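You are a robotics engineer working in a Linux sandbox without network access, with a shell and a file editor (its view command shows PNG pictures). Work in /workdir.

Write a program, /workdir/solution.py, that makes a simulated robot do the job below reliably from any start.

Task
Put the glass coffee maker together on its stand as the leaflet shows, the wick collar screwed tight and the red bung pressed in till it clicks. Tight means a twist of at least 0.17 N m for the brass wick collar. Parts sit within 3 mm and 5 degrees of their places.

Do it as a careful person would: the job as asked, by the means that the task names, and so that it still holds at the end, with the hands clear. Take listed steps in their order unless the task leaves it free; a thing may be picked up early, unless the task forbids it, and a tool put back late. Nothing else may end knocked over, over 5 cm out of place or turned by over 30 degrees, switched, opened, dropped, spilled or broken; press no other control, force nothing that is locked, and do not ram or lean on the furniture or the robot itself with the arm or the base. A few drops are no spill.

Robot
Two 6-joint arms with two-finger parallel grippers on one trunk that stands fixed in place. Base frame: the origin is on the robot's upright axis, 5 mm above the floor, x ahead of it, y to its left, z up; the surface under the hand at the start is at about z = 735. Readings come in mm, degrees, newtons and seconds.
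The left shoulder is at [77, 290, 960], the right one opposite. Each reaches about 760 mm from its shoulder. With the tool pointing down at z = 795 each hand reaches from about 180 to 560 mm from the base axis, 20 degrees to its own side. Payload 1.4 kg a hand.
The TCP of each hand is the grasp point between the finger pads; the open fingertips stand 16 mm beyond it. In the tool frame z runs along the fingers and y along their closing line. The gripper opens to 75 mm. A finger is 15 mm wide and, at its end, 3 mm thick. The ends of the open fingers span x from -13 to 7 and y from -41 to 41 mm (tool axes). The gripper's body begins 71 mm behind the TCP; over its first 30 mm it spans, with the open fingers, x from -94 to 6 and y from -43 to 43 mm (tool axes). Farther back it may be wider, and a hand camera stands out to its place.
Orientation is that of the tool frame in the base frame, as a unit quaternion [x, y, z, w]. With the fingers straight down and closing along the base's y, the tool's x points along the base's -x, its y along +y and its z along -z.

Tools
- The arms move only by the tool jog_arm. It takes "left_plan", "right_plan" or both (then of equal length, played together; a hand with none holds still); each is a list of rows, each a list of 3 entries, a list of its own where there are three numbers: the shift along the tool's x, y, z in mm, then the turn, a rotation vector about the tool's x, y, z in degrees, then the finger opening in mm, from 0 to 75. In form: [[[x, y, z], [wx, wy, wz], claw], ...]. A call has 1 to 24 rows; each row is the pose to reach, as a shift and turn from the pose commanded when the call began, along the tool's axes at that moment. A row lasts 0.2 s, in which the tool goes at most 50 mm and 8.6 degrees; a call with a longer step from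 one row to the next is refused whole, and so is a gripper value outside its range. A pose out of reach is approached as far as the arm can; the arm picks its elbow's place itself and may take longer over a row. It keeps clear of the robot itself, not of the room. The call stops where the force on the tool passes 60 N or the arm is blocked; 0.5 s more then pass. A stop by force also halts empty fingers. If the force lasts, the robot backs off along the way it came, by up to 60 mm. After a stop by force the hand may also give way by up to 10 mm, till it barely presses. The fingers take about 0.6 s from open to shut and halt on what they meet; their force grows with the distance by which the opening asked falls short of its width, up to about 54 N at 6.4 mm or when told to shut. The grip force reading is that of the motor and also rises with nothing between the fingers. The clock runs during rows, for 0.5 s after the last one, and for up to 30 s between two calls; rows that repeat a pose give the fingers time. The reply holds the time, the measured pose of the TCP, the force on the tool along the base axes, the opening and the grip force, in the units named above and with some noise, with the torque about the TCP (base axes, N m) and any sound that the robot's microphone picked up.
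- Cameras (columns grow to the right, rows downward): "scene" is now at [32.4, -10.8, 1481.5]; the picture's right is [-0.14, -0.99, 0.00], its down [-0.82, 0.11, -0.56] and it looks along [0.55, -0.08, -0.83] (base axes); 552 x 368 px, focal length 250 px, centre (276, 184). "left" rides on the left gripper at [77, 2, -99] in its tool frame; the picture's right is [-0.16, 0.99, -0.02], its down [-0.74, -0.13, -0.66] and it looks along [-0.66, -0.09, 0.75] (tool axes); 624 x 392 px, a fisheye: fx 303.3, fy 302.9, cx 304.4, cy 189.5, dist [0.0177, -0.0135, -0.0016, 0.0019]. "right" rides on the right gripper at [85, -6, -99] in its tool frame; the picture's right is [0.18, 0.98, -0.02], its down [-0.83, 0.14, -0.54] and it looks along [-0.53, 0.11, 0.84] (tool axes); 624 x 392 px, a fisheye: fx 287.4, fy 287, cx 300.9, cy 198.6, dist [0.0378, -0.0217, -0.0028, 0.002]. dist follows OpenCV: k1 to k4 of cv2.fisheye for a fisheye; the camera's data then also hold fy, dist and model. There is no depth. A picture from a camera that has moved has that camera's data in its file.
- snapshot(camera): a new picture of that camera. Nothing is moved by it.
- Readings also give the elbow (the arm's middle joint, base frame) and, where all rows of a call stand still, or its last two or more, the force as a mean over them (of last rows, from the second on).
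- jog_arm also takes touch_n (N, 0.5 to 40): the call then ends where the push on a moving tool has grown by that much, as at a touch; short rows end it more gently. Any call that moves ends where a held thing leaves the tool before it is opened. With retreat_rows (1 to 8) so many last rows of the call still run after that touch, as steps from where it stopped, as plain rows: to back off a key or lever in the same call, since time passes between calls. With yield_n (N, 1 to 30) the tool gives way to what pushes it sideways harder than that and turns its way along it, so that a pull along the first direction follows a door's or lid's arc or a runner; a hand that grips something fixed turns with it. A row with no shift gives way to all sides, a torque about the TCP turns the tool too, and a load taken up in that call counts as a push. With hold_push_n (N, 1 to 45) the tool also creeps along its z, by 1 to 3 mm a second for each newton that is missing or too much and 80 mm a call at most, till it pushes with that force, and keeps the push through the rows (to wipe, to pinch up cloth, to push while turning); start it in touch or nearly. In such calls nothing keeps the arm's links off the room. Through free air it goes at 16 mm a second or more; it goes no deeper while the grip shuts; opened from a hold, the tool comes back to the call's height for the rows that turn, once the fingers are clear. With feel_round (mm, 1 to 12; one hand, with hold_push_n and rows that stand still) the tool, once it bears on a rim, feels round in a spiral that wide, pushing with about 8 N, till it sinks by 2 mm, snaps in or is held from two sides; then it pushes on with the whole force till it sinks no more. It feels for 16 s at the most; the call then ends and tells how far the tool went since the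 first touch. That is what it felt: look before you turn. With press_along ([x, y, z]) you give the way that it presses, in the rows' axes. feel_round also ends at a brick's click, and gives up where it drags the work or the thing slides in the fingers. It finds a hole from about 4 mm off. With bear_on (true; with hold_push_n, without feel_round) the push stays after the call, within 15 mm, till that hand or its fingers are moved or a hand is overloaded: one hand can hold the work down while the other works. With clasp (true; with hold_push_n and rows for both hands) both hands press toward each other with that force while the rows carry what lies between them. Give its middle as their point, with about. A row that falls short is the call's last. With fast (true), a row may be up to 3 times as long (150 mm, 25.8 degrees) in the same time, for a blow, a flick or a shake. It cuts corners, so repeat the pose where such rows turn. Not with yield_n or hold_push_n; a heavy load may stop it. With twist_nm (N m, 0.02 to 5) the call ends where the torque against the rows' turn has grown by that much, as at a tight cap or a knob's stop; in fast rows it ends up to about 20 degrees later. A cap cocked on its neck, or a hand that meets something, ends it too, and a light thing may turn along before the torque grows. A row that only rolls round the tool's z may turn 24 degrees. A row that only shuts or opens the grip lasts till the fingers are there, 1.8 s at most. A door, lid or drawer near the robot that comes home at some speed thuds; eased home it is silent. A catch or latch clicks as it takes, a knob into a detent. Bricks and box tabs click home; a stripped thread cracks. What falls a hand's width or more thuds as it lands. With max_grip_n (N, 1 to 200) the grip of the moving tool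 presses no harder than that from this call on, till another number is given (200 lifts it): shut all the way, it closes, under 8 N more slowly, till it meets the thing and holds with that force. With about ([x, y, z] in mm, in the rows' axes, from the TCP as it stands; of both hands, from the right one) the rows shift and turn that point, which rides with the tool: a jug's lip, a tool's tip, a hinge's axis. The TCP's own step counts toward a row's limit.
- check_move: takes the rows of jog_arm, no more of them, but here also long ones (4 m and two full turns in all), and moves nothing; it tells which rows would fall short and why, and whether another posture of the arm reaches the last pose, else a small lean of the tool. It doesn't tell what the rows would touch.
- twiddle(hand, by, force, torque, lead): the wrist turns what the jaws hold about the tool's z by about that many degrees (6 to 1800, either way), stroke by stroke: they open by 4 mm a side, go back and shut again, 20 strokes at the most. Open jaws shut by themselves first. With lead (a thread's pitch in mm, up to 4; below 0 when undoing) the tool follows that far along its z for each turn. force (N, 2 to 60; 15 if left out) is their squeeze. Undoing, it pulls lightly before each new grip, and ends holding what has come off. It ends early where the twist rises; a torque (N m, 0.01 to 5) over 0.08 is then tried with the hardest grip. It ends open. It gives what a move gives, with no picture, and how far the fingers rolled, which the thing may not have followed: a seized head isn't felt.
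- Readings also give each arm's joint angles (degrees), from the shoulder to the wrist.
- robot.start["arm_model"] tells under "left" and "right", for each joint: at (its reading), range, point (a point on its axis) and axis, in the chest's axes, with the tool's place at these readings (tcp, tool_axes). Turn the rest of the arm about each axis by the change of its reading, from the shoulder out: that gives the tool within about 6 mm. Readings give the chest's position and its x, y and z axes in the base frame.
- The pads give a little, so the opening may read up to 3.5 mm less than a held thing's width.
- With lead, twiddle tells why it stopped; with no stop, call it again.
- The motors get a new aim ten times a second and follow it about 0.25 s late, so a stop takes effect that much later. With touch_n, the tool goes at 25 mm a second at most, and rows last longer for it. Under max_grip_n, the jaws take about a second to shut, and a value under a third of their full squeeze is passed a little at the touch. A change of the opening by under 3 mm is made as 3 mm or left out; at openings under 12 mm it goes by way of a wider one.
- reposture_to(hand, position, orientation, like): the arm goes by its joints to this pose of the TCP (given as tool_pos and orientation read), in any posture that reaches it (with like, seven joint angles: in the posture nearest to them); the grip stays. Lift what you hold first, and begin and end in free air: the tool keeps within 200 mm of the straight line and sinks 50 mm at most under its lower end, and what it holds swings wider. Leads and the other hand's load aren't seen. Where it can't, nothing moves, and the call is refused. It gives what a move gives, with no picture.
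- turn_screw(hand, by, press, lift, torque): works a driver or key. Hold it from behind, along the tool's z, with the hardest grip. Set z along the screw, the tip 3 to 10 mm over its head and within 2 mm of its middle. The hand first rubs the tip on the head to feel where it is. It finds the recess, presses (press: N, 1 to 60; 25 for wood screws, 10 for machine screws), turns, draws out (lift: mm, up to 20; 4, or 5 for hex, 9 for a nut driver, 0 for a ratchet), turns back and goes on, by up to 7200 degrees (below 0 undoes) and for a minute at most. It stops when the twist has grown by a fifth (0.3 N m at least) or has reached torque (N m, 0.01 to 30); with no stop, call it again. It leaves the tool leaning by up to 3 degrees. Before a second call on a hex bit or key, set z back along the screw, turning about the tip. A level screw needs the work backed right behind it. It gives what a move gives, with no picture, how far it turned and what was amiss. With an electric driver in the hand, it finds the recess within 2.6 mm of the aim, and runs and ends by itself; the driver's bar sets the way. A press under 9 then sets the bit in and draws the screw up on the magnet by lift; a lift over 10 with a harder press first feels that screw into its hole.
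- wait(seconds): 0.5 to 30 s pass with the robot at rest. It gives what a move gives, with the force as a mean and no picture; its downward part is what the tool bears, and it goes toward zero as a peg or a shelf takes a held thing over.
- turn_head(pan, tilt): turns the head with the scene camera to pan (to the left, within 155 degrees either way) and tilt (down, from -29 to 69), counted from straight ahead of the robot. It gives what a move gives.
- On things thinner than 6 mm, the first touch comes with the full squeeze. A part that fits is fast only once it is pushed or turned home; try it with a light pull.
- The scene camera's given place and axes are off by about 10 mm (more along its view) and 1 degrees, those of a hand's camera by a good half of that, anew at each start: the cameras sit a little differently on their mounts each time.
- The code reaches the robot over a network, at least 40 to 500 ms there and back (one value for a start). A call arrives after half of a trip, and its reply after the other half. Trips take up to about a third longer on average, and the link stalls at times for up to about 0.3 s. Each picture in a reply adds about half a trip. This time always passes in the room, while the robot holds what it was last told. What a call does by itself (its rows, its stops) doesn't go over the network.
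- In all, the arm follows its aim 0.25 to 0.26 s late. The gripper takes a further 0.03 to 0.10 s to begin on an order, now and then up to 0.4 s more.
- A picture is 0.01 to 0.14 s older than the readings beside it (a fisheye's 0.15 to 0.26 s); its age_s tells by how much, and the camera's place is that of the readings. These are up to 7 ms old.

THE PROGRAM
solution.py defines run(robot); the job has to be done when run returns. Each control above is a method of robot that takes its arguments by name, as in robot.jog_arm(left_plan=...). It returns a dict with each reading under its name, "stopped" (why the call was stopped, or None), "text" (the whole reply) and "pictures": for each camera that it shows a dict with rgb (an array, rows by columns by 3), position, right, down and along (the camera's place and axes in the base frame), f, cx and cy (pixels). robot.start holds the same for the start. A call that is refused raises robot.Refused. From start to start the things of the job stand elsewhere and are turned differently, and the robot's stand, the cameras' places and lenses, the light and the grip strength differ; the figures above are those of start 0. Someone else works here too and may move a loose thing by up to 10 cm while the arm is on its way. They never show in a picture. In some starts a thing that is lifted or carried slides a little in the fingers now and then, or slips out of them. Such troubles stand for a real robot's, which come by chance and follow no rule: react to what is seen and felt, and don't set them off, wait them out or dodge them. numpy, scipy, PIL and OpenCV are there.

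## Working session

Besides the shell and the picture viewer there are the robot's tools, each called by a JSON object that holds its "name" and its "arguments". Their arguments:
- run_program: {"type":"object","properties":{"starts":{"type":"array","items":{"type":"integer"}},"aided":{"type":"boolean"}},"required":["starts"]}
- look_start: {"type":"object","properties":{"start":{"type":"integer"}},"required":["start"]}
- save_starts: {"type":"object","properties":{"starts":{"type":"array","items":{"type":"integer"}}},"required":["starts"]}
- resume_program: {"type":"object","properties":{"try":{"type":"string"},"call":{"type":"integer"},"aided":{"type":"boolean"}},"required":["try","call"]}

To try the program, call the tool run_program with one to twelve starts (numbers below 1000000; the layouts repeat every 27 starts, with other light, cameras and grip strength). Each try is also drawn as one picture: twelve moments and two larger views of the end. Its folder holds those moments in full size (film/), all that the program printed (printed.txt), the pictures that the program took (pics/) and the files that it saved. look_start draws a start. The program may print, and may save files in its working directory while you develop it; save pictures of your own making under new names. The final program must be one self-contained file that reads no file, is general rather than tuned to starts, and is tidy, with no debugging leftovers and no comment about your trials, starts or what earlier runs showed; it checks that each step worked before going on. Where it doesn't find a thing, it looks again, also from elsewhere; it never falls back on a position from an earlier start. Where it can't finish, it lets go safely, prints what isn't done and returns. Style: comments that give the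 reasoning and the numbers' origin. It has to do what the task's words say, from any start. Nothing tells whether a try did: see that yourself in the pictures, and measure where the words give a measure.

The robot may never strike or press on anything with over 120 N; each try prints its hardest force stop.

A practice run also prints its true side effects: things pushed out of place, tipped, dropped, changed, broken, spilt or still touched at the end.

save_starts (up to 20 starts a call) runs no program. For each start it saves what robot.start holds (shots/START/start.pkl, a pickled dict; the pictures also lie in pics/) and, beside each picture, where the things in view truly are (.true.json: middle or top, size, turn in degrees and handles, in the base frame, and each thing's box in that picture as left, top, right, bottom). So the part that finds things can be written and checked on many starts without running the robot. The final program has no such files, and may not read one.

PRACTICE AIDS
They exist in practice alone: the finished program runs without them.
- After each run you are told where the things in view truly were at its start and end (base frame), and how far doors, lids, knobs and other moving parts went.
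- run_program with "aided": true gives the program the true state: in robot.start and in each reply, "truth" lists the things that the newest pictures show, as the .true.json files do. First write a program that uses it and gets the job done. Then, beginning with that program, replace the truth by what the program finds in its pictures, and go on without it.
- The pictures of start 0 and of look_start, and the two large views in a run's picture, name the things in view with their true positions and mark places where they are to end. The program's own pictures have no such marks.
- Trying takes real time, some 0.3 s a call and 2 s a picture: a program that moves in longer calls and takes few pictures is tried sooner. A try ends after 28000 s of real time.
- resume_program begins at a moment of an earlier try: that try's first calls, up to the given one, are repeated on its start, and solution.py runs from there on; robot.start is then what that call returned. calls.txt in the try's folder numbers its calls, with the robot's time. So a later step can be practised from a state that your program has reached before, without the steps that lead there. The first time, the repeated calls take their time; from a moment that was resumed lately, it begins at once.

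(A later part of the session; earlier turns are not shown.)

```bash
cd /workdir && grep -n "mark step7" runs/044_start14/dbg.txt; awk '/mark step7/,/mark step8/' runs/044_start14/dbg.txt | cut -c1-190 | sed -n 1,150p
```

```text
481:== mark step7 call 660
== mark step7 call 660
   time 1403.1
660 1403s >assemble rod
660 1403s >fetch rod [556.6 164.7 946.9]
662 1412s >pick rod Plan(score=28.5, hand='left', pitch=62)
665 1426s >review left [687.8   8.3 859.9]
665 1426s >close_on left rod -9.777542620877448
     fit rod      [667] d [-1.  -0.2 -0.6] rot [-0.2  0.1 -0. ] share 0.79 n 103
     fit rod      [667] d [-1.6 -0.1 -0.5] rot [-0.2  0.  -0. ] share 0.83 n 105
     fit rod      [670] d [ 1.   1.4 -0.8] rot [-0.  0. -0.] share 0.68 n 115
     fit rod      [670] d [ 1.4  1.3 -0.8] rot [-0.  0. -0.] share 0.68 n 115
   closed True 13.0 | true [700.0, 8.0] foot 767.0 tilt 0
     lift F 0.0 [-0.3  0.3 -3.2] z 860 ang 0.3
     lift F 0.6 [1.  0.8 0.3] z 864 ang 0.2
     lift F 0.6 [0.9 1.  0.5] z 885 ang 0.5
     lift F 0.5 [ 0.6 -0.4  0.2] z 905 ang 0.6
680 1453s >measure_grip left
     fit rod      [682] d [-0.7 -0.  -1.1] rot [-0.1  0.1  0.1] share 0.68 n 140
     fit rod      [682] d [-0.7 -0.1 -1.2] rot [-0.1  0.6  0.2] share 0.69 n 140
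   grip None [694.8   6.5 810.7] lean 0.5 | true [701.0, 8.0] foot 812.0 tilt 0
682 1454s >insert left Seat(host='funnel', height=86.5, entry=105.5, mouth=140.0, push=0, lean=22)
682 1454s >bring left [556.6 164.7 946.9]
684 1465s >measure_grip left
     fit rod      [686] d [ 0.4 -0.1 -0.5] rot [-0.1  0.4  0.2] share 0.79 n 144
     fit rod      [686] d [-0.2 -0.  -0. ] rot [-0.1  2.7  0.2] share 0.80 n 139
   grip None [ 497.9  180.3 1079. ] lean 21.7 | true [488.0, 184.0] foot 1077.0 tilt 22
687 1469s >measure_grip left
     fit rod      [689] d [ 0.1 -0.  -0.2] rot [-0.   0.2  0. ] share 0.82 n 144
     fit rod      [689] d [-0.3 -0.   0.1] rot [-0.   1.6  0. ] share 0.83 n 144
   grip None [ 553.4  164.6 1069.2] lean 21.4 | true [544.0, 168.0] foot 1067.0 tilt 22
689 1471s >review left [556.6 164.7 946.9]
689 1471s >enter left Seat(host='funnel', height=86.5, entry=105.5, mouth=140.0, push=0, lean=22) -15.249555385802452
690 1474s >line_up left Seat(host='funnel', height=86.5, entry=105.5, mouth=140.0, push=0, lean=22) -15.249555385802452
690 1474s >watch right
     fit ^funnel  [693] d [7.8 5.  0.3] rot [-0.  0. -0.] share 0.69 n 248
     fit ^funnel  [693] d [0.3 2.  0.7] rot [-0.  0. -0.] share 0.60 n 257
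     fit ^funnel  [693] d [ 0.2  1.9 -0.7] rot [-0.  0.  0.] share 0.60 n 257
     fit ^funnel  [696] d [ 2.4  7.5 -0.8] rot [ 0. -0. -0.] share 0.75 n 302
     fit ^funnel  [696] d [ 1.8  4.1 -0.6] rot [-0.  0. -0.] share 0.71 n 305
     fit ^funnel  [696] d [ 1.1  4.2 -0.9] rot [-0. -0. -0.] share 0.70 n 305
     fit ^funnel  [698] d [0. 0. 0.] rot [0. 0. 0.] share 0.00 n 0
     fit ^funnel  [698] d [0. 0. 0.] rot [0. 0. 0.] share 0.00 n 0
     fit ^funnel  [698] d [0. 0. 0.] rot [0. 0. 0.] share 0.00 n 0
     fit rod      [693, 696] d [ 1.7 -4.   1.8] rot [-0.3 -0.6 -0. ] share 0.95 n 141
     fit ^funnel  [703] d [ 2.5  7.5 -0.8] rot [ 0.  0. -0.] share 0.73 n 302
     fit ^funnel  [703] d [ 1.8  4.4 -0.6] rot [-0.  0. -0.] share 0.70 n 305
     fit ^funnel  [703] d [ 1.2  3.8 -0.9] rot [-0.  0. -0.] share 0.68 n 305
     fit ^funnel  [705] d [0. 0. 0.] rot [0. 0. 0.] share 0.00 n 0
     fit ^funnel  [705] d [0. 0. 0.] rot [0. 0. 0.] share 0.00 n 0
     fit ^funnel  [705] d [0. 0. 0.] rot [0. 0. 0.] share 0.00 n 0
     fit rod      [703] d [-0.4  0.1 -0.1] rot [-0.  -0.1 -0. ] share 0.95 n 77
   ease in rod [ 0.3 -0.8  1.6] | true [547.0, 170.0] foot 1043.0 tilt 17
707 1510s >lower left Seat(host='funnel', height=86.5, entry=105.5, mouth=140.0, push=0, lean=22) -15.249555385802452
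     lift F 0.0 [ 1.   0.  -0.7] z 1068 ang 0.2
     lift F 0.1 [ 1.1 -0.   1.2] z 1089 ang 0.5
     lift F -0.1 [ 0.9 -0.4  1.5] z 1111 ang 0.3
     lift F -0.4 [-1.2  0.8 -3.1] z 1127 ang 0.6
     lift F 0.2 [0.3 0.3 4.1] z 1135 ang 0.8
     lift F -0.6 [-0.3 -0.1 -3.9] z 1151 ang 1.0
     lift F 0.2 [-0.5  0.2  1.4] z 1157 ang 0.3
TROUBLE 717 Trouble('the rod sticks in the funnel') lower < insert < assemble < <lambda>
      truth stand  [550.0, 161.0, 794.0] yaw -74.0 tilt 0 [749.0, 839.0]
      truth burner  [562.0, 165.0, 782.0] yaw -166.0 tilt 0 [763.0, 801.0]
      truth globe  [562.0, 165.0, 887.0] yaw -62.0 tilt 0 [825.0, 950.0]
      truth funnel  [562.0, 165.0, 958.0] yaw -14.0 tilt 0 [862.0, 1054.0]
      truth rod  [544.0, 171.0, 1120.0] yaw -52.0 tilt 22 [1069.0, 1171.0]
      truth lid  [586.0, -134.0, 766.0] yaw -86.0 tilt 0 [749.0, 784.0]
      truth collar  [562.0, 165.0, 804.0] yaw 160.0 tilt 0 [793.0, 815.0]
      truth bung  [562.0, 165.0, 949.0] yaw -45.0 tilt 0 [935.0, 962.0]
== mark trouble1 call 717
   time 1530.0
717 1530s >recover the rod sticks in the funnel
717 1530s >measure_grip left
     fit rod      [719] d [ 0.1 -0.  -0.1] rot [-0.   0.2  0. ] share 0.80 n 145
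     fit rod      [719] d [-0.5 -0.   0.5] rot [-0.   1.7  0. ] share 0.81 n 141
   grip None [ 553.4  167.8 1071.4] lean 21.3 | true [544.0, 171.0] foot 1070.0 tilt 22
719 1532s >refresh
     fit lid      [722, 724] d [-0.6 -1.4 -1.1] rot [-0. -0.  0.] share 0.79 n 96
     fit lid      [722, 724] d [-1.6 -2.3 -0.5] rot [-0. -0.  0.] share 0.80 n 96
     fit stand    [722, 724] d [ 1.4 -1.6 -0.1] rot [-0.   0.  -0.4] share 0.78 n 167
     fit stand    [722, 724] d [ 1.5 -2.2  0.1] rot [-0.   0.  -0.5] share 0.81 n 165
724 1542s >assemble rod
724 1542s >fetch rod [556.6 164.7 946.9]
724 1542s >insert left Seat(host='funnel', height=86.5, entry=105.5, mouth=140.0, push=0, lean=22)
724 1542s >bring left [556.6 164.7 946.9]
725 1546s >measure_grip left
     fit rod      [727] d [ 0. -0.  0.] rot [-0.   0.1  0. ] share 0.81 n 144
     fit rod      [727] d [-0.4 -0.   0.5] rot [-0.   1.2 -0. ] share 0.81 n 144
   grip None [ 500.2  182.2 1075. ] lean 21.5 | true [491.0, 186.0] foot 1074.0 tilt 22
728 1552s >measure_grip left
     fit rod      [730] d [-0. -0.  0.] rot [-0.  0.  0.] share 0.81 n 144
     fit rod      [730] d [-0.6 -0.   0.6] rot [-0.   1.4  0. ] share 0.81 n 142
   grip None [ 554.4  167.6 1073.9] lean 21.8 | true [545.0, 171.0] foot 1072.0 tilt 23
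730 1554s >review left [556.6 164.7 946.9]
730 1554s >enter left Seat(host='funnel', height=86.5, entry=105.5, mouth=140.0, push=0, lean=22) -15.249555385802452
731 1556s >line_up left Seat(host='funnel', height=86.5, entry=105.5, mouth=140.0, push=0, lean=22) -15.249555385802452
731 1556s >watch right
     fit ^funnel  [734] d [ 3.7  6.6 -0.6] rot [ 0. -0. -0.] share 0.82 n 361
     fit ^funnel  [734] d [ 3.2  5.5 -0.5] rot [-0. -0. -0.] share 0.81 n 366
     fit ^funnel  [734] d [ 2.   5.8 -1.1] rot [-0. -0.  0.] share 0.80 n 361
     fit ^funnel  [737] d [ 4.2  3.3 -0.4] rot [-0.  0. -0.] share 0.64 n 242
     fit ^funnel  [737] d [2.5 2.  0.3] rot [-0.  0.  0.] share 0.61 n 242
     fit ^funnel  [737] d [ 2.   1.8 -1.1] rot [-0.  0.  0.] share 0.61 n 242
     fit ^funnel  [739] d [0. 0. 0.] rot [0. 0. 0.] share 0.00 n 0
     fit ^funnel  [739] d [0. 0. 0.] rot [0. 0. 0.] share 0.00 n 0
     fit ^funnel  [739] d [0. 0. 0.] rot [0. 0. 0.] share 0.00 n 0
     fit rod      [737, 734] d [ 3.  -0.7  2.4] rot [-0.4 -0.9 -0.1] share 0.88 n 152
     fit ^funnel  [742] d [ 3.9  4.3 -0.5] rot [-0.  0.  0.] share 0.65 n 239
     fit ^funnel  [742] d [1.9 2.8 0.3] rot [-0.  0. -0.] share 0.62 n 241
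     fit ^funnel  [742] d [ 1.9  1.9 -1.1] rot [-0.  0. -0.] share 0.61 n 242
     fit ^funnel  [744] d [0. 0. 0.] rot [0. 0. 0.] share 0.00 n 0
     fit ^funnel  [744] d [0. 0. 0.] rot [0. 0. 0.] share 0.00 n 0
     fit ^funnel  [744] d [0. 0. 0.] rot [0. 0. 0.] share 0.00 n 0
     fit rod      [742] d [-0.  -0.3 -0.2] rot [-0.1  0.  -0. ] share 0.90 n 62
   ease in rod [ 0.4 -0.8  1.5] | true [546.0, 166.0] foot 1043.0 tilt 17
746 1589s >lower left Seat(host='funnel', height=86.5, entry=105.5, mouth=140.0, push=0, lean=22) -15.249555385802452
     lift F 0.0 [-0.6 -1.5  4.5] z 1073 ang 0.9
     lift F -0.9 [-1.7 -1.6 -8.6] z 1085 ang 2.0
     lift F 0.1 [1.3 0.8 3.5] z 1092 ang 0.6
     lift F -0.6 [-0.1  0.8 -5.2] z 1107 ang 1.2
     lift F 0.4 [0.2 0.3 2.2] z 1113 ang 0.4
     lift F -0.0 [-0.7 -0.2  1. ] z 1134 ang 0.3
     lift F -0.2 [-1.5 -0.3 -2.4] z 1152 ang 0.6
     lift F 0.3 [-1.2 -0.2  3.8] z 1159 ang 0.9
TROUBLE 757 Trouble('the rod sticks in the funnel') lower < insert < assemble < <lambda>
      truth stand  [551.0, 161.0, 794.0] yaw -74.0 tilt 0 [749.0, 839.0]
      truth burner  [562.0, 165.0, 782.0] yaw -166.0 tilt 0 [763.0, 801.0]
      truth globe  [562.0, 164.0, 887.0] yaw -74.0 tilt 0 [825.0, 950.0]
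      truth funnel  [563.0, 164.0, 958.0] yaw 4.0 tilt 0 [862.0, 1054.0]
      truth rod  [540.0, 166.0, 1122.0] yaw -53.0 tilt 20 [1071.0, 1173.0]
      truth lid  [586.0, -134.0, 766.0] yaw -86.0 tilt 0 [749.0, 784.0]
      truth collar  [562.0, 165.0, 804.0] yaw 160.0 tilt 0 [793.0, 815.0]
      truth bung  [562.0, 164.0, 949.0] yaw -57.0 tilt 0 [935.0, 962.0]
== mark trouble2 call 757
   time 1610.5
757 1610s >recover the rod sticks in the funnel
757 1610s >measure_grip left
     fit rod      [759] d [-0.  -0.2 -0.4] rot [ 0.2  0.2 -0.4] share 0.68 n 145
     fit rod      [759] d [-3.8 -0.   3.5] rot [ 0.3  7.4 -0.7] share 0.85 n 141
   grip None [ 544.6  164.3 1073.2] lean 14.4 | true [540.0, 167.0] foot 1071.0 tilt 20
759 1612s >refresh
     fit lid      [762, 764] d [ 0.1 -1.5 -0.7] rot [-0. -0.  0.] share 0.83 n 95
     fit lid      [762, 764] d [-0.5 -2.2 -0.4] rot [-0. -0. -0.] share 0.87 n 97
     fit stand    [762, 764] d [ 2.3 -1.6  0.3] rot [ 0.   0.  -0.3] share 0.80 n 165
     fit stand    [762, 764] d [ 2.8 -1.6  0.4] rot [ 0.   0.  -0.3] share 0.81 n 165
764 1622s >assemble rod
764 1622s >fetch rod [556.6 164.7 946.9]
764 1622s >insert left Seat(host='funnel', height=86.5, entry=105.5, mouth=140.0, push=0, lean=22)
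764 1622s >bring left [556.6 164.7 946.9]
765 1626s >measure_grip left
```

```bash
cd /workdir && cat dev/calls.py; python3 dev/calls.py 044_start14 left 705 712; python3 dev/calls.py 044_start14 left 744 751; grep -n "lower left" runs/044_start14/dbg.txt | tail -3
```

```text
exec(open('dev/kv.py').read().split("if __name")[0])
run,h=sys.argv[1:3];a,b=map(int,sys.argv[3:5]);M,V,F,L=keep2(run,range(a,b));m=M[h];grip=next(v.loads[h][1] for v in list(V.values())[::-1] if h in v.loads);name=next(v.loads[h][0] for v in V.values() if h in v.loads)
for n in range(a,b):
    nm,k,r=L[n-1]
    if h+'_joint angles' not in r: continue
    q=m.read_joints(r);T=m.true_chain(q)[0]@grip
    t=[t for t in r.get('truth') or [] if t['name'].endswith(name)]
    if t or h+'_plan' in k: print(n,nm,len(k.get(h+'_plan',[])),q.round(1),'foot',T[:3,3].round(1),'ax',(T[:2,2]*57.3).round(1),'F',r[h+'_force'],r['stopped'],(t[0]['centre'],t[0]['foot_top_z'],t[0]['tilt']) if t else '')
706 jog_arm 15 [ 15.   -4.2 108.   -4.3  90.   -0.2] foot [ 556.8  163.4 1047. ] ax [-16.6   4.7] F [0.4, 0.6, -0.2] None ([547.0, 170.0, 1094.0], [1043.0, 1146.0], 17)
707 jog_arm 0 [ 15.   -4.2 108.   -4.3  90.   -0.2] foot [ 556.9  163.3 1046.9] ax [-16.6   4.7] F [0.0, -0.8, -1.4] None ([547.0, 170.0, 1094.0], [1043.0, 1146.0], 17)
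708 jog_arm 4 [ 14.9  -2.9 107.2  -2.5  89.9  -0. ] foot [ 555.9  164.2 1034.8] ax [-14.4   4.3] F [-2.1, 0.2, -0.9] None ([548.0, 169.0, 1083.0], [1032.0, 1134.0], 15)
709 jog_arm 10 [ 14.6   2.1 104.3   1.8  89.7  -0.5] foot [557.4 166.2 998.3] ax [-8.5  2.3] F [-5.2, 0.9, -0.7] None ([554.0, 170.0, 1048.0], [997.0, 1099.0], 9)
710 jog_arm 9 [ 14.7   6.4 101.6   4.4  89.5  -0.6] foot [560.1 164.1 972.6] ax [-4.4  1.3] F [-2.2, 0.1, -0.1] None ([561.0, 168.0, 1023.0], [973.0, 1073.0], 5)
711 jog_arm 3 [ 14.8   5.9 102.    3.8  89.6  -0.7] foot [560.8 163.8 976.1] ax [-5.1  1.3] F [1.3, 0.7, 0.0] None ([561.0, 168.0, 1026.0], [975.0, 1076.0], 5)
745 jog_arm 15 [ 15.4  -4.2 107.9  -4.2  90.   -0.2] foot [ 556.6  163.7 1046.8] ax [-16.5   4.7] F [0.5, -0.5, 0.1] None ([546.0, 166.0, 1095.0], [1043.0, 1146.0], 17)
746 jog_arm 0 [ 15.4  -4.2 107.9  -4.2  90.   -0.2] foot [ 556.6  163.7 1046.8] ax [-16.5   4.7] F [0.2, -1.3, 1.0] None ([546.0, 166.0, 1095.0], [1043.0, 1146.0], 17)
747 jog_arm 4 [ 15.5  -2.6 106.8  -2.2  90.2  -0.2] foot [ 556.3  163.7 1033.3] ax [-14.1   4. ] F [-1.9, 0.0, -0.8] None ([548.0, 166.0, 1082.0], [1031.0, 1133.0], 15)
748 jog_arm 10 [ 15.7   1.9 104.6   1.6  90.2  -0.2] foot [555.9 162.4 998.5] ax [-8.5  2.5] F [-0.2, 0.3, 0.8] None ([552.0, 164.0, 1048.0], [997.0, 1099.0], 9)
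749 jog_arm 10 [ 15.9   6.1 101.7   4.6  90.7  -0.1] foot [558.  161.8 972.8] ax [-4.3  1.2] F [-0.3, -0.4, 2.5] None ([558.0, 162.0, 1023.0], [973.0, 1073.0], 4)
750 jog_arm 3 [ 16.    5.  102.4   3.5  90.7  -0.2] foot [558.7 160.1 981.7] ax [-5.8  1.5] F [-4.0, 0.0, -3.0] None ([554.0, 159.0, 1032.0], [982.0, 1081.0], 3)
596:746 1589s >lower left Seat(host='funnel', height=86.5, entry=105.5, mouth=140.0, push=0, lean=22) -15.249555385802452
660:788 1674s >lower left Seat(host='funnel', height=86.5, entry=105.5, mouth=140.0, push=0, lean=22) -15.249555385802452
763:869 1830s >lower left Seat(host='funnel', height=185.4, entry=6.6, mouth=140.0, push=0, lean=8) -15.249555385802452
```

```bash
cd /workdir && cat src/70_rig.py
```

```text
# ------------------------------------------------------------------- moving

OPEN = 75.0
ROWS = 24       # the most that a call takes
MARGIN = 22.0   # kept from things on the way: fast moves trail and cut corners by up to 15 mm
GUARD = 18.0    # the robot stops an arm about this far short of the other
# From how the joints trail their aims, in free air and when bearing on the table: the springs
# (80 and 10 N m a radian, here per degree) and the degrees that friction holds each joint back.
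STIFFNESS = np.radians([80, 80, 80, 10, 10, 10])
FRICTION = np.array([0.11, 0.2, 0.13, 0.19, 0.16, 0.14])
# A fading tremor of the aims leaves each joint where it would be without friction. With these
# signs the joints' swings all but cancel at the tool.
TREMOR = FRICTION * [1, 1, -1, 1, 1, -1]
LEVERS = [700, 700, 500, 300, 220, 130]    # from each joint's axis to the farthest point that it moves
# The detours that are tried: so far up, and so far back toward the shoulder.
DETOURS = ((50, 0), (0, 60), (70, 60), (130, 20), (0, 150), (130, 110), (220, 40), (220, 140), (320, 80), (320, 200))


class Dropped(Trouble):
    def __init__(self, name, hand):
        super().__init__(f"the {name} slipped out of the {hand} hand")
        self.name, self.hand = name, hand


class Rig:
    """The robot as calibrated: where its hands truly are, and how to bring them somewhere."""

    def __init__(self, robot, world):
        self.robot, self.world, self.reply = robot, world, robot.start
        self.models = {hand: ArmModel(robot.start, hand) for hand in HANDS}
        self.motors = {hand: self.models[hand].read_joints(robot.start) for hand in HANDS}
        self.aim = dict(self.motors)
        self.aim_unsure = dict.fromkeys(HANDS, False)
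        # Per joint: the backlash taken up, and what the aim is ahead for friction and for the load.
        self.play, self.drag, self.bias = ({hand: np.zeros(6) for hand in HANDS} for _ in range(3))
        self.opening = dict.fromkeys(HANDS, OPEN)    # as last ordered
        self.loads = {}                              # per hand, the held part's name and pose in the tool frame
        self.span = {}                               # per hand, the opening that was read on that part
        self.barred = {hand: [] for hand in HANDS}   # postures in which the robot would not go on
        self.heard = ""

    def call(self, name, **arguments):
        self.reply = getattr(self.robot, name)(**arguments)
        for hand in HANDS:
            motors = self.models[hand].read_joints(self.reply)
            self.play[hand] = np.clip(self.play[hand] + motors - self.motors[hand], -BACKLASH, BACKLASH)
            self.motors[hand] = motors
        self.heard += f" {self.reply.get('heard') or ''}"
        return self.reply

    def joints(self, hand):
        return self.motors[hand] - self.play[hand]

    def tool(self, hand):
        return self.models[hand].true_chain(self.joints(hand))[0]

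    def held(self, hand):
        """Pose of the part in the hand."""
        return self.tool(hand) @ self.loads[hand][1]

    def width(self, hand):
        return self.reply[hand + "_width"]

    def look(self, hand):
        self.call("wait", seconds=0.5)    # a picture is up to 0.26 s old, so the arm must have been still
        picture, model = self.robot.snapshot(camera=hand)["pictures"][hand], self.models[hand]
        # The camera's place is given more finely than the joints' angles.
        self.motors[hand] = model.invert(camera_pose(picture) @ inverse(model.mount), self.motors[hand])
        joints, widths = {h: self.joints(h) for h in HANDS}, {h: self.width(h) for h in HANDS}
        return View(hand, picture, self.models, joints, widths, self.loads)

    # ---- what is free

    def solve(self, hand, T, guess=None, slack=3.0):
        """Motor angles for a true pose that keep off the joints' limits, or None."""
        model = self.models[hand]
        if guess is None:
            # Elbow up, arm turned toward the target, wrist rolled to the hand's heading.
            azimuth = bearing(T[:3, 3] - model.base)
            guess = [azimuth * model.axes[0][2], 35, 95, 0, 90, np.clip(wrap(hand_yaw(T) - azimuth), -100, 100)]
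        joints = model.solve(T, guess)
        return joints if joints is not None and model.slack(joints) >= slack else None

    def clearance(self, hand, joints, width=None, touching=(), wary=False, bare=False):
        """Least distance of the arm and, unless bare, its load from the room and the other arm.

        The fingers and the load may come as near as they like to the things named in touching.
        """
        T, pivots, _ = self.models[hand].true_chain(joints)
        points = gripper_points(round(self.width(hand) if width is None else width))
        fingers, body = points[points[:, 2] > -70], points[points[:, 2] <= -70]
        if hand in self.loads and not bare:
            name, grip = self.loads[hand]
            fingers = np.vstack([fingers, apply(grip, SHAPES[name].surface)])
        centres, radii = arm_balls(self.models[hand], T, pivots)
        groups = ((apply(T, fingers), 0.0, touching),
                  (np.vstack([centres, apply(T, body)]), np.r_[radii, np.zeros(len(body))], ()))
        gaps = [4 * np.abs(joints - barred).max() - 10 for barred in self.barred[hand]]    # free from 8 degrees off
        if OTHER[hand] not in touching:
            gaps += [self.arm_gap(OTHER[hand], points, radii) - GUARD for points, radii, _ in groups]
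        return min(gaps + [self.world.clearance(*group, wary) for group in groups])

    def arm_gap(self, hand, points, radii):
        """Least distance from some balls to an arm and to what it holds."""
        T, pivots, _ = self.models[hand].true_chain(self.motors[hand])
        centres, sizes = arm_balls(self.models[hand], T, pivots)
        gaps = (np.linalg.norm(points[:, None] - centres, axis=-1) - sizes).min(1)
        gripper = gripper_tree(round(self.width(hand)))
        gaps = np.minimum(gaps, gripper.query(apply(inverse(T), points), distance_upper_bound=200)[0] - 3)
        if hand in self.loads:
            name, grip = self.loads[hand]
            gaps = np.minimum(gaps, SHAPES[name].distance(apply(inverse(T @ grip), points)))
        return float((gaps - radii).min())

    def route(self, hand, goal):
        """Postures that lead to the goal: straight if that is free, else over and behind things."""
        start, model = self.motors[hand], self.models[hand]
        ends = np.array([model.true_chain(joints)[0][:3, 3] for joints in (start, goal)])
        tight = np.array([self.clearance(hand, joints) for joints in (start, goal)])
        tight = tight - 0.3 * np.abs(tight) - 1

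        def is_free(first, last, wary=False):
            # The margin asked for grows with the distance from the ends, where it may be tight.
            sweep = np.abs(np.radians(last - first)) @ LEVERS    # mm that any point moves at most
            share = 0.0
            while share < 1:
                joints = first + share * (last - first)
                room = self.clearance(hand, joints, wary=wary)
                away = np.linalg.norm(ends - model.true_chain(joints)[0][:3, 3], axis=1)
                if room < min(MARGIN, *(tight + 0.15 * away)):
                    return False
                share += np.clip(room - MARGIN / 2, 8.0, 80.0) / max(sweep, 1e-6)
            return True

        def detours(joints):
            T = model.true_chain(joints)[0]
            back = unit((model.base - T[:3, 3]) * [1, 1, 0])
            for up, behind in DETOURS:
                via = self.solve(hand, shifted(T, up * UP + behind * back), joints)
                if via is not None and is_free(joints, via):
                    yield via

        if is_free(start, goal, wary=np.linalg.norm(ends[1] - ends[0]) > 40):
            return [goal]
        ways = [[a, b, goal] for a, b in product([start, *detours(start)], [goal, *detours(goal)])]
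        ways.sort(key=lambda way: np.abs(np.diff([start] + way, axis=0))[:, :4].sum())
        way = next((way for wary in (True, False) for way in ways if is_free(way[0], way[1], wary)), None)
        return way or self.explore(model, start, goal, is_free)

    @staticmethod
    def explore(model, start, goal, is_free):
        """A way out of a tight corner: trees of random free steps grow from both ends till they see each other."""
        random, trees = np.random.default_rng(0), ([[start]], [[goal]])
        for n in range(600):
            tree, other = trees[n % 2], trees[1 - n % 2]
            target = tree[0][0] + random.normal(size=6) * [30, 25, 30, 30, 30, 20]
            branch = min(tree, key=lambda branch: np.linalg.norm(branch[-1] - target))
            joints = branch[-1] + 25 * unit(target - branch[-1])
            if model.slack(joints) > 3 and is_free(joints, branch[-1]):
                tree.append(branch + [joints])
                partner = min(other, key=lambda branch: np.linalg.norm(branch[-1] - joints))
                if is_free(joints, partner[-1]):
                    return (tree[-1] + partner[::-1])[::(-1) ** n][1:]
        return None

    # ---- moves

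    def jog(self, hand, aims, **options):
        """Send postures as rows; False if the robot stopped. Rows count from the last aim, so that is kept track of."""
        model = self.models[hand]
        for first in range(0, len(aims), ROWS):
            origin, batch = inverse(model.chain(self.aim[hand])[0]), aims[first:first + ROWS]
            steps = [origin @ model.chain(aim)[0] for aim in batch]
            rows = [[T[:3, 3].tolist(), turn_of(T[:3, :3]).tolist(), self.opening[hand]] for T in steps]
            reply = self.call("jog_arm", **{hand + "_plan": rows}, **options)
            stopped = reply["stopped"] or any("out of reach" in key for key in reply)
            # After a stop the robot has put its aim about where the arm is.
            self.aim[hand] = self.motors[hand] if stopped else batch[-1]
            self.aim_unsure[hand] |= bool(stopped)
            self.feel_loads()
            if stopped:
                return False
        return True

    def feel_loads(self):
        for hand in list(self.loads):
            if self.width(hand) < self.span[hand] - 5:
                name, grip = self.loads.pop(hand)
                self.world.places[name], self.bias[hand] = self.tool(hand) @ grip, np.zeros(6)
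                raise Dropped(name, hand)

    def sweep(self, hand, aims, pace):
        """Rows through these aims at so many mm each (a fifth as many degrees), easing in and out if fast."""
        legs = [np.linspace(a, b, int(np.abs(b - a).max() / 3) + 2)[1:] for a, b in zip(aims[:-1], aims[1:])]
        marks = np.vstack([aims[:1], *legs])
        poses = [self.models[hand].chain(mark)[0] for mark in marks]
        steps = [max(distance, 5 * angle, 1e-6) for distance, angle in map(apart, poses[:-1], poses[1:])]
        length = np.cumsum([0, *steps])
        weights = np.ones(int(length[-1] / pace) + 1)
        if pace > 12 and length[-1] > 12:
            weights = np.r_[0.4, weights, 0.4]
        along = np.cumsum(weights) / weights.sum() * length[-1]
        return list(np.stack([np.interp(along, length, angles) for angles in marks.T], 1))

    def lead(self, hand, postures):
        """Aims that bring the motors to these postures: each joint's is ahead by what its friction takes."""
        aims, last = [], self.motors[hand]
        for posture in postures:
            step = posture - last
            self.drag[hand] = np.where(np.abs(step) > 0.05, FRICTION * np.sign(step), self.drag[hand])
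            aims.append(posture + self.bias[hand] + self.drag[hand])
            last = posture
        return aims

    def adapt(self, hand):
        """In free air, what the arm is still off its aim comes from its load: allow for it from now on."""
        if self.aim_unsure[hand]:
            self.aim[hand], self.aim_unsure[hand] = self.motors[hand] + self.bias[hand] + self.drag[hand], False
        model = self.models[hand]
        lag = model.chain(self.motors[hand])[0][:3, 3] - model.chain(self.aim[hand] - self.drag[hand])[0][:3, 3]
        if lag[2] > 9 or np.hypot(*lag[:2]) > 14 - 0.7 * min(lag[2], 0):    # no part's weight does that
            self.relax(hand)
            raise Trouble(f"the {hand} hand has met something")
        # Every move ends some 0.15 degrees off by chance, so a small surprise counts for little.
        surprise = self.aim[hand] - self.motors[hand] - self.drag[hand] - self.bias[hand]
        self.bias[hand] = self.bias[hand] + np.clip(np.abs(surprise).max(), 0.35, 0.9) * surprise

    def relax(self, hand):
        """Put the aim where the arm is: a load then rests on its support, and the hand stays put when it lets go."""
        self.bias[hand], self.drag[hand] = np.zeros(6), np.zeros(6)
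        self.jog(hand, self.sweep(hand, np.array([self.aim[hand], self.motors[hand]]), 6))

    def travel(self, hand, goal):
        """Bring the arm to a posture by a free way."""
        way = None if goal is None else self.route(hand, goal)
        if way is None:
            raise Trouble(f"no free way for the {hand} arm")
        for postures in (way, [goal]):    # once more if the load has turned out to be other than allowed for
            aims, pace = [self.aim[hand]] + self.lead(hand, postures), 24 if hand in self.loads else 38
            rows = [row for leg in zip(aims[:-1], aims[1:]) for row in self.sweep(hand, np.array(leg), pace)]
            if not self.jog(hand, rows):
                break
            self.adapt(hand)
            if np.abs(self.motors[hand] - goal).max() < 4:
                return
        self.barred[hand].append(self.motors[hand])
        raise Trouble(f"the {hand} arm did not get through")

    def follow(self, hand, poses, pace, force=(0, 0, 0), point=(0, 0, 0), **options):
        """Go through true poses while bearing with a force at a point of the tool frame.

        The joints are springs of very unlike stiffness, so an aim straight beyond the point would
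        push askew. Each joint's aim is instead ahead by just the torque that the force asks of it.
        """
        postures, torques = [self.motors[hand]], []
        for target in poses:
            joints = self.solve(hand, target, postures[-1], slack=-3)
            if joints is None:
                raise Trouble(f"out of the {hand} arm's reach")
            T, pivots, axes = self.models[hand].true_chain(joints)
            postures.append(joints + self.play[hand])
            torques.append(np.cross(axes, apply(T, point) - pivots) @ force / 1000)
        aims = np.array(self.lead(hand, postures[1:])) + np.array(torques) / STIFFNESS
        return self.jog(hand, self.sweep(hand, np.vstack([self.aim[hand], aims]), pace), **options)

    def move(self, hand, target, pace=10.0, free=True):
        """Go straight to a true pose; free says that nothing is touched there."""
        start = self.tool(hand)
        distance, angle = apart(start, target)
        count = int(max(distance / 10, angle / 5)) + 1
        if not self.follow(hand, [between(start, target, (n + 1) / count) for n in range(count)], pace):
            raise Trouble(f"the {hand} hand was stopped")
        if free:
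            self.adapt(hand)

    def lift(self, hand, target):
        """Raise the held part to a pose of the tool, pulling along its axis with just the force that it takes.

        A wrist that is left to sag under that force drags the part along, or jams it in its seat.
        """
        start, point = self.tool(hand), apply(self.loads[hand][1], SHAPES[self.loads[hand][0]].height / 2 * UP)
        height, risen, short, force = max(target[2, 3] - start[2, 3], 4), 0.0, np.inf, 0.0
        for _ in range(40):
            goal = min(risen + (4 if short > 2.5 else 20), height)
            self.follow(hand, [between(start, target, goal / height)], 5, force * UP, point)
            risen = self.tool(hand)[2, 3] - start[2, 3]
            if risen > height - 3:
                return self.adapt(hand)
            short = goal - risen
            force = min(force + np.clip(short / 5, -1, 1), 20)    # the arm gives about 5 mm a newton
        self.relax(hand)
        raise Trouble(f"the {self.loads[hand][0]} does not come up")

    def ease(self, hand, target, rows=2):
        """A move of some millimetres, spread over so many rows, and freed of friction by the tremor."""
        joints = self.solve(hand, target, self.motors[hand], slack=-3)
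        if joints is None:
            raise Trouble(f"out of the {hand} arm's reach")
        row = np.arange(1, rows + 6)[:, None]
        share, swing = np.minimum(row / rows, 1), (-1) ** row * np.interp(row, [1, rows + 4, rows + 5], [2.2, 0.8, 0])
        self.jog(hand, list((1 - share) * self.aim[hand] + share * (joints + self.bias[hand]) + swing * TREMOR))
        self.drag[hand], self.play[hand] = np.zeros(6), np.zeros(6)

    def settle(self, hand, target, tolerance=1.2, point=(0, 0, 0)):
        """Bring a point of the tool frame to its place in free air; each try lands within about a millimetre."""
        for attempt in range(6):
            miss = np.linalg.norm((apply(self.tool(hand), point) - apply(target, point)) * [1, 1, 0.6])
            if miss < tolerance * (1 + 0.15 * attempt):
                return
            if miss > 8:
                self.move(hand, target, pace=6)
            else:
                self.ease(hand, target)
                self.adapt(hand)

    def back_off(self, hand):
        """Get clear of things: a load straight up, an empty hand back along its fingers."""
        for _ in range(7 if hand in self.loads else 3):
            T = self.tool(hand)
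            T = shifted(T, 20 * (UP if hand in self.loads else -T[:3, 2]))
            is_clear = self.clearance(hand, self.motors[hand], touching=HANDS) > 15
            if is_clear or self.solve(hand, T, self.motors[hand]) is None:
                return
            self.move(hand, T, pace=5, free=False)

    def grip(self, hand, opening, **options):
        """Order an opening, wait for the fingers and return the width that they reach."""
        self.opening[hand] = float(opening)
        self.jog(hand, [self.aim[hand]] * 4, **options)
        return self.width(hand)
```

```bash
cd /workdir && for r in 044_start14 044_start15 044_start16 044_start17 044_start18 044_start22 044_start41 044_start68; do l=$(grep "lower .*height=86.5" runs/$r/dbg.txt | tail -1); n=$(echo $l | cut -d' ' -f1); h=$(echo $l | cut -d' ' -f4); echo "$r $(grep '>fetch rod' runs/$r/dbg.txt | tail -1) $(grep '>pick rod' runs/$r/dbg.txt | tail -1)"; python3 dev/calls.py $r $h $((n-3)) $((n+5)) | tail -3 | cut -c1-220; done
```

```text
044_start14 764 1622s >fetch rod [556.6 164.7 946.9] 662 1412s >pick rod Plan(score=28.5, hand='left', pitch=62)
790 jog_arm 10 [ 15.2   0.6 109.3  -5.5  90.4  -0.8] foot [555.  164.8 997.3] ax [-7.   2.2] F [-2.6, -0.4, -1.4] None ([554.0, 168.0, 1047.0], [996.0, 1098.0], 9)
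791 jog_arm 9 [ 15.1   4.7 106.8  -2.3  90.3  -0.8] foot [556.5 164.5 970.9] ax [-2.6  1. ] F [-2.1, 0.7, 0.0] None ([559.0, 166.0, 1021.0], [971.0, 1071.0], 4)
792 jog_arm 1 [ 15.1   4.7 106.6  -2.1  90.2  -0.8] foot [556.5 164.8 971.3] ax [-2.5  1. ] F [-1.5, -0.4, -3.3] None ([559.0, 166.0, 1021.0], [971.0, 1071.0], 4)
044_start15 509 953s >fetch rod [492.9 -70.6 935.1] 510 960s >pick rod Plan(score=34.0, hand='right', pitch=44)
551 jog_arm 10 [28.2  7.7 84.9 31.7 89.4 -2.3] foot [492.7 -71.  986.4] ax [-8. -4.] F [-3.6, -1.4, 0.4] None ([493.0, -71.0, 1042.0], [992.0, 1092.0], 9)
552 jog_arm 13 [28.2 15.5 80.4 35.9 89.4 -2.1] foot [492.7 -70.2 943.4] ax [-1.4 -0.8] F [-6.8, -2.9, -4.6] None ([499.0, -67.0, 999.0], [950.0, 1049.0], 2)
553 jog_arm 1 [28.3 15.4 80.7 35.8 89.5 -2.2] foot [491.7 -71.2 941.9] ax [-1.3 -0.5] F [3.5, 1.7, 1.1] None ([498.0, -68.0, 997.0], [948.0, 1047.0], 2)
044_start16 552 1007s >fetch rod [471.9 -66.9 933.2] 553 1014s >pick rod Plan(score=34.0, hand='right', pitch=44)
592 jog_arm 10 [29.3  4.9 89.6 32.6 92.3  0.3] foot [471.5 -67.1 984.2] ax [-7.9 -4.5] F [-0.7, 0.6, 0.2] None ([472.0, -75.0, 1036.0], [986.0, 1087.0], 9)
593 jog_arm 11 [29.5 11.4 86.3 35.8 92.3  0.1] foot [471.4 -66.1 946.9] ax [-2.4 -1.4] F [-6.0, -3.9, -4.0] None ([476.0, -72.0, 1000.0], [950.0, 1049.0], 3)
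594 jog_arm 1 [29.5 11.5 86.3 35.8 92.3  0.1] foot [471.3 -66.4 945.5] ax [-2.3 -1.3] F [-4.2, -2.2, -2.2] None ([476.0, -72.0, 998.0], [949.0, 1048.0], 3)
044_start17 521 987s >fetch rod [524.2 -67.1 929.9] 523 998s >pick rod Plan(score=34.0, hand='right', pitch=44)
563 jog_arm 10 [26.  14.6 79.  32.2 88.5 -1.4] foot [523.8 -67.1 979.5] ax [-7.9 -3.7] F [-2.9, -0.8, -2.1] None ([522.0, -70.0, 1033.0], [983.0, 1083.0], 9)
564 jog_arm 13 [25.9 22.5 72.7 37.9 88.4 -1.3] foot [523.9 -67.7 939.6] ax [-1.3 -0.6] F [-6.7, -2.6, -4.4] None ([528.0, -67.0, 994.0], [944.0, 1043.0], 2)
565 jog_arm 1 [25.9 22.5 72.9 37.7 88.5 -1.3] foot [524.  -67.8 938.9] ax [-1.4 -0.6] F [1.6, 0.0, 1.3] None ([527.0, -67.0, 993.0], [943.0, 1042.0], 2)
044_start18 486 902s >fetch rod [499.8  28.9 947.4] 487 909s >pick rod Plan(score=34.0, hand='right', pitch=44)
534 jog_arm 10 [36.5 21.  67.2 36.2 88.8  0.4] foot [500.2  27.4 998.9] ax [-7.2 -5. ] F [-2.2, -1.9, -2.2] None ([499.0, 21.0, 1045.0], [995.0, 1096.0], 9)
535 jog_arm 13 [36.7 30.1 58.5 43.4 88.8  0.5] foot [499.7  29.4 956.8] ax [-1.1 -0.6] F [-0.6, -0.3, -0.7] None ([503.0, 28.0, 1004.0], [955.0, 1053.0], 2)
536 jog_arm 1 [36.5 30.4 58.6 43.3 88.8  0.4] foot [500.5  28.  953.2] ax [-0.9 -0.4] F [-8.5, -5.8, -6.4] None ([503.0, 27.0, 1001.0], [952.0, 1050.0], 1)
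044_start22 557 963s >fetch rod [504.4 -34.3 936.1] 559 973s >pick rod Plan(score=34.0, hand='right', pitch=44)
599 jog_arm 10 [29.4 15.4 77.9 35.9 87.9 -0. ] foot [505.1 -34.2 985.8] ax [-7.7 -4.6] F [-1.9, -0.8, -1.8] None ([497.0, -38.0, 1037.0], [987.0, 1088.0], 9)
600 jog_arm 11 [29.5 22.8 72.3 40.9 88.   0.1] foot [505.3 -34.  946.8] ax [-1.9 -1.2] F [0.8, 0.4, 1.5] None ([502.0, -34.0, 998.0], [949.0, 1048.0], 3)
601 jog_arm 1 [29.5 22.8 72.3 41.  88.1  0.1] foot [504.5 -34.  946.5] ax [-1.8 -1.1] F [-0.2, 0.6, -1.5] None ([502.0, -34.0, 998.0], [948.0, 1047.0], 2)
044_start41 626 1025s >fetch rod [557.2 165.9 948.1] 628 1032s >pick rod Plan(score=28.5, hand='left', pitch=62)
670 jog_arm 10 [ 15.3   1.9 104.8   1.6  90.4  -0.3] foot [556.3 165.9 997.4] ax [-8.3  2.5] F [-0.9, 0.0, 0.5] None ([553.0, 167.0, 1046.0], [995.0, 1096.0], 9)
671 jog_arm 10 [ 15.4   6.4 101.8   5.   90.5  -0.3] foot [557.8 165.2 969. ] ax [-3.6  1.1] F [-1.7, 0.6, -1.5] None ([558.0, 166.0, 1018.0], [968.0, 1067.0], 3)
672 jog_arm 1 [ 15.5   6.5 101.5   5.3  90.5  -0.3] foot [557.6 164.3 969.5] ax [-3.5  1.1] F [0.3, 0.1, -0.5] None ([558.0, 166.0, 1018.0], [968.0, 1068.0], 3)
044_start68 880 1699s >fetch rod [558.8 165.  948.2] 882 1708s >pick rod Plan(score=28.5, hand='left', pitch=62)
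925 jog_arm 10 [ 15.3   2.1 105.2   0.9  90.4  -0.6] foot [558.  165.4 996.2] ax [-8.2  2.2] F [-3.8, 1.5, -2.9] None ([554.0, 167.0, 1044.0], [993.0, 1095.0], 9)
926 jog_arm 9 [ 15.1   6.5 102.5   4.1  90.2  -0.6] foot [559.2 165.6 968.3] ax [-3.5  1. ] F [0.6, 0.5, 1.0] None ([559.0, 166.0, 1017.0], [967.0, 1067.0], 4)
927 jog_arm 1 [ 15.2   6.4 102.5   4.2  90.2  -0.6] foot [559.  165.5 968.6] ax [-3.5  1. ] F [1.3, -1.2, 1.4] None ([559.0, 166.0, 1017.0], [967.0, 1067.0], 4)
```

```bash
cd /workdir && cat src/90_job.py | sed -n '/def assemble/,$p'; cat src/95_run.py
```

```text
    def assemble(self, name):
        handler, T = self.handler, self.world.places.get(name)
        if T is not None and handler.on_host(name, T):    # an earlier try has left it there
            hand = self.sight.watcher(T[:3, 3])
            self.sight.check(name, hand)
            if handler.on_host(name, self.world.places[name]) and handler.is_home(name, hand):
                return
        hand = handler.holder(name)
        if not (hand and handler.has_entered(hand, SEATS[name])):
            hand = handler.fetch(name, handler.seat_berth(name))
        handler.insert(hand, SEATS[name])
        handler.release(hand)
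        if name != "bung" and not handler.is_home(name, hand):
            raise Trouble(f"the {name} does not sit right")

    def press_bung(self):
        """Press on the bung's top with both fingertips, harder and harder, till it snaps in."""
        rig, world = self.rig, self.world
        self.sight.step_back()
        world.places["bung"] = pose(self.handler.home("bung"))
        top, tip = apply(world.places["bung"], SHAPES["bung"].height * UP), FINGERTIP + [5.5, 0, 0]
        hand = min(HANDS, key=lambda hand: np.linalg.norm(top - rig.models[hand].base))
        # The steeper the hand, the less the push bends its soft wrist.
        steepest = (hand_axes(bearing(top - rig.models[hand].base), pitch) for pitch in range(10, 50, 3))
        R = next((R for R in steepest if rig.solve(hand, pose(top + 25 * UP - R @ tip, R)) is not None), None)
        if R is None:
            raise Trouble("the bung is out of reach")
        rig.grip(hand, 27)    # the tips then stand midway between the bung's hole and its edge
        above = pose(top + 25 * UP - R @ tip, R)
        rig.travel(hand, rig.solve(hand, above))
        for height in (9, 4):
            if not self.sight.confirm("bung", [rig.look(hand)]):
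                raise Trouble("cannot see the bung in the globe's neck")
            T = pose(apply(world.places["bung"], SHAPES["bung"].height * UP) - R @ tip, R)
            rig.settle(hand, shifted(T, height * UP))
        rig.move(hand, shifted(T, -2 * UP), pace=2, free=False)
        T, model = rig.tool(hand), rig.models[hand]
        for force in np.arange(BUNG_PRESS % 4 + 4, BUNG_PRESS + 1, 4):
            # An aim that is 200 mm ahead of the tool counts as a blocked arm, except in a held push.
            aim, options = model.chain(rig.aim[hand])[0], {}
            if apart(aim, model.chain(rig.motors[hand])[0])[0] > 150:
                options = dict(hold_push_n=float(min(force, 45)), press_along=(-aim[2, :3]).tolist())
                rig.aim_unsure[hand] = True
            if not rig.follow(hand, [T], 14, -force * UP, tip, **options) or "snap" in rig.heard:
                break
        rig.follow(hand, [T], 20)
        for share in (0.4, 1, 1):
            rig.move(hand, between(T, above, share), pace=6, free=rig.tool(hand)[2, 3] > T[2, 3] + 3)
        if "snap" not in rig.heard:
            raise Trouble("the bung has not clicked")
        print("The bung has clicked.")
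        if not self.handler.is_home("bung", hand):
            raise Trouble("the bung does not sit right")

    # ---- the whole

    def lay_aside(self, hand):
        """Put the held part down safely: back into the rack, or onto a free spot of the table."""
        rig, handler, (name, grip) = self.rig, self.handler, self.rig.loads[hand]
        if name in self.returnable:
            self.returnable.remove(name)    # should this fail, the next try takes the table
            return handler.put_back(hand)
        for berth in handler.free_berths(name, rig.held(hand)[:3, 3]):
            if handler.stance(hand, name, grip, berth)[1] is not None:
                return handler.put(hand, berth)
        raise Trouble(f"no room to put the {name} down")

    def follow_fall(self, name):
        """Expect a part that has slipped out where it would be if it fell straight down."""
        world, below = self.world, self.world.places[name][:2, 3]
        if name in RACK_SEATS and world.in_rack(name):
            world.places[name] = pose(self.handler.home(name, RACK_SEATS[name]))
        elif self.handler.has_seat(name) and np.linalg.norm(self.handler.home(name)[:2] - below) < 12:
            world.places[name] = pose(self.handler.home(name))
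        else:
            spot = apply(inverse(world.places["stand"]), [[*below, world.table + 5]])
            on_plate = SHAPES["stand"].distance(spot)[0] < 0
            world.places[name] = resting(name, np.r_[below, world.table + Stand.PLATE_TOP * on_plate], RESTS[name][0])
            world.loose.add(name)

    def recover(self, trouble):
        """Get back to a state from which a step can be tried again."""
        rig = self.rig
        if isinstance(trouble, Dropped):
            self.follow_fall(trouble.name)
        for hand in HANDS:
            if hand not in rig.loads and rig.opening[hand] == 0 and rig.width(hand) > 3:
                rig.relax(hand)
                rig.grip(hand, min(rig.width(hand) + 20, OPEN))
            if hand in rig.loads:
                self.sight.measure_grip(hand)
                name = rig.loads[hand][0]
                seats = (SEATS[name], RACK_SEATS[name]) if name in RACK_SEATS else ()
                if any(self.handler.has_entered(hand, seat) for seat in seats):
                    return    # it has slid down into the seat, and is best let down further
            rig.back_off(hand)
        if isinstance(trouble, Dropped):
            self.sight.step_back()
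            self.sight.check(trouble.name)
        self.sight.refresh()

    def attempt(self, text, step):
        """Do a step, with some more tries if it goes wrong. False if it cannot be done."""
        trouble = None
        for _ in range(TRIES):
            try:
                if trouble:
                    self.recover(trouble)
                step()
                return True
            except Exception as error:    # whatever it is, the hands must not be left with glass in them
                trouble = error
                print(f"{text}: {error}")
        return False

    def withdraw(self):
        for hand in HANDS:
            if hand in self.rig.loads:
                self.lay_aside(hand)
            if hand in self.rig.loads:
                raise Trouble("something was moved")
        self.sight.step_back()

    def steps(self):
        return [("Finding the parts", self.sight.survey),
                ("Screwing the wick collar tight", self.screw_collar),
                ("Sliding the burner under the ring", self.slide_lamp),
                ("Making way for the glassware", self.make_way),
                ("Setting the globe into the ring", lambda: self.assemble("globe")),
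                ("Setting the bung into the globe", lambda: self.assemble("bung")),
                ("Pressing the bung in", self.press_bung),
                ("Putting the funnel through the bung", lambda: self.assemble("funnel")),
                ("Putting the filter rod into the funnel", lambda: self.assemble("rod")),
                ("Putting the lid on", lambda: self.assemble("lid"))]


def run(robot):
    job = Job(robot)
    steps = job.steps()
    while steps and job.attempt(*steps[0]):
        steps.pop(0)
    undone = [text for text, _ in steps]
    if not job.attempt("Clearing the hands", job.withdraw):
        undone.append("Clearing the hands")
    print(f"Not done: {'; '.join(undone)}." if undone else "The coffee maker is put together.")
```

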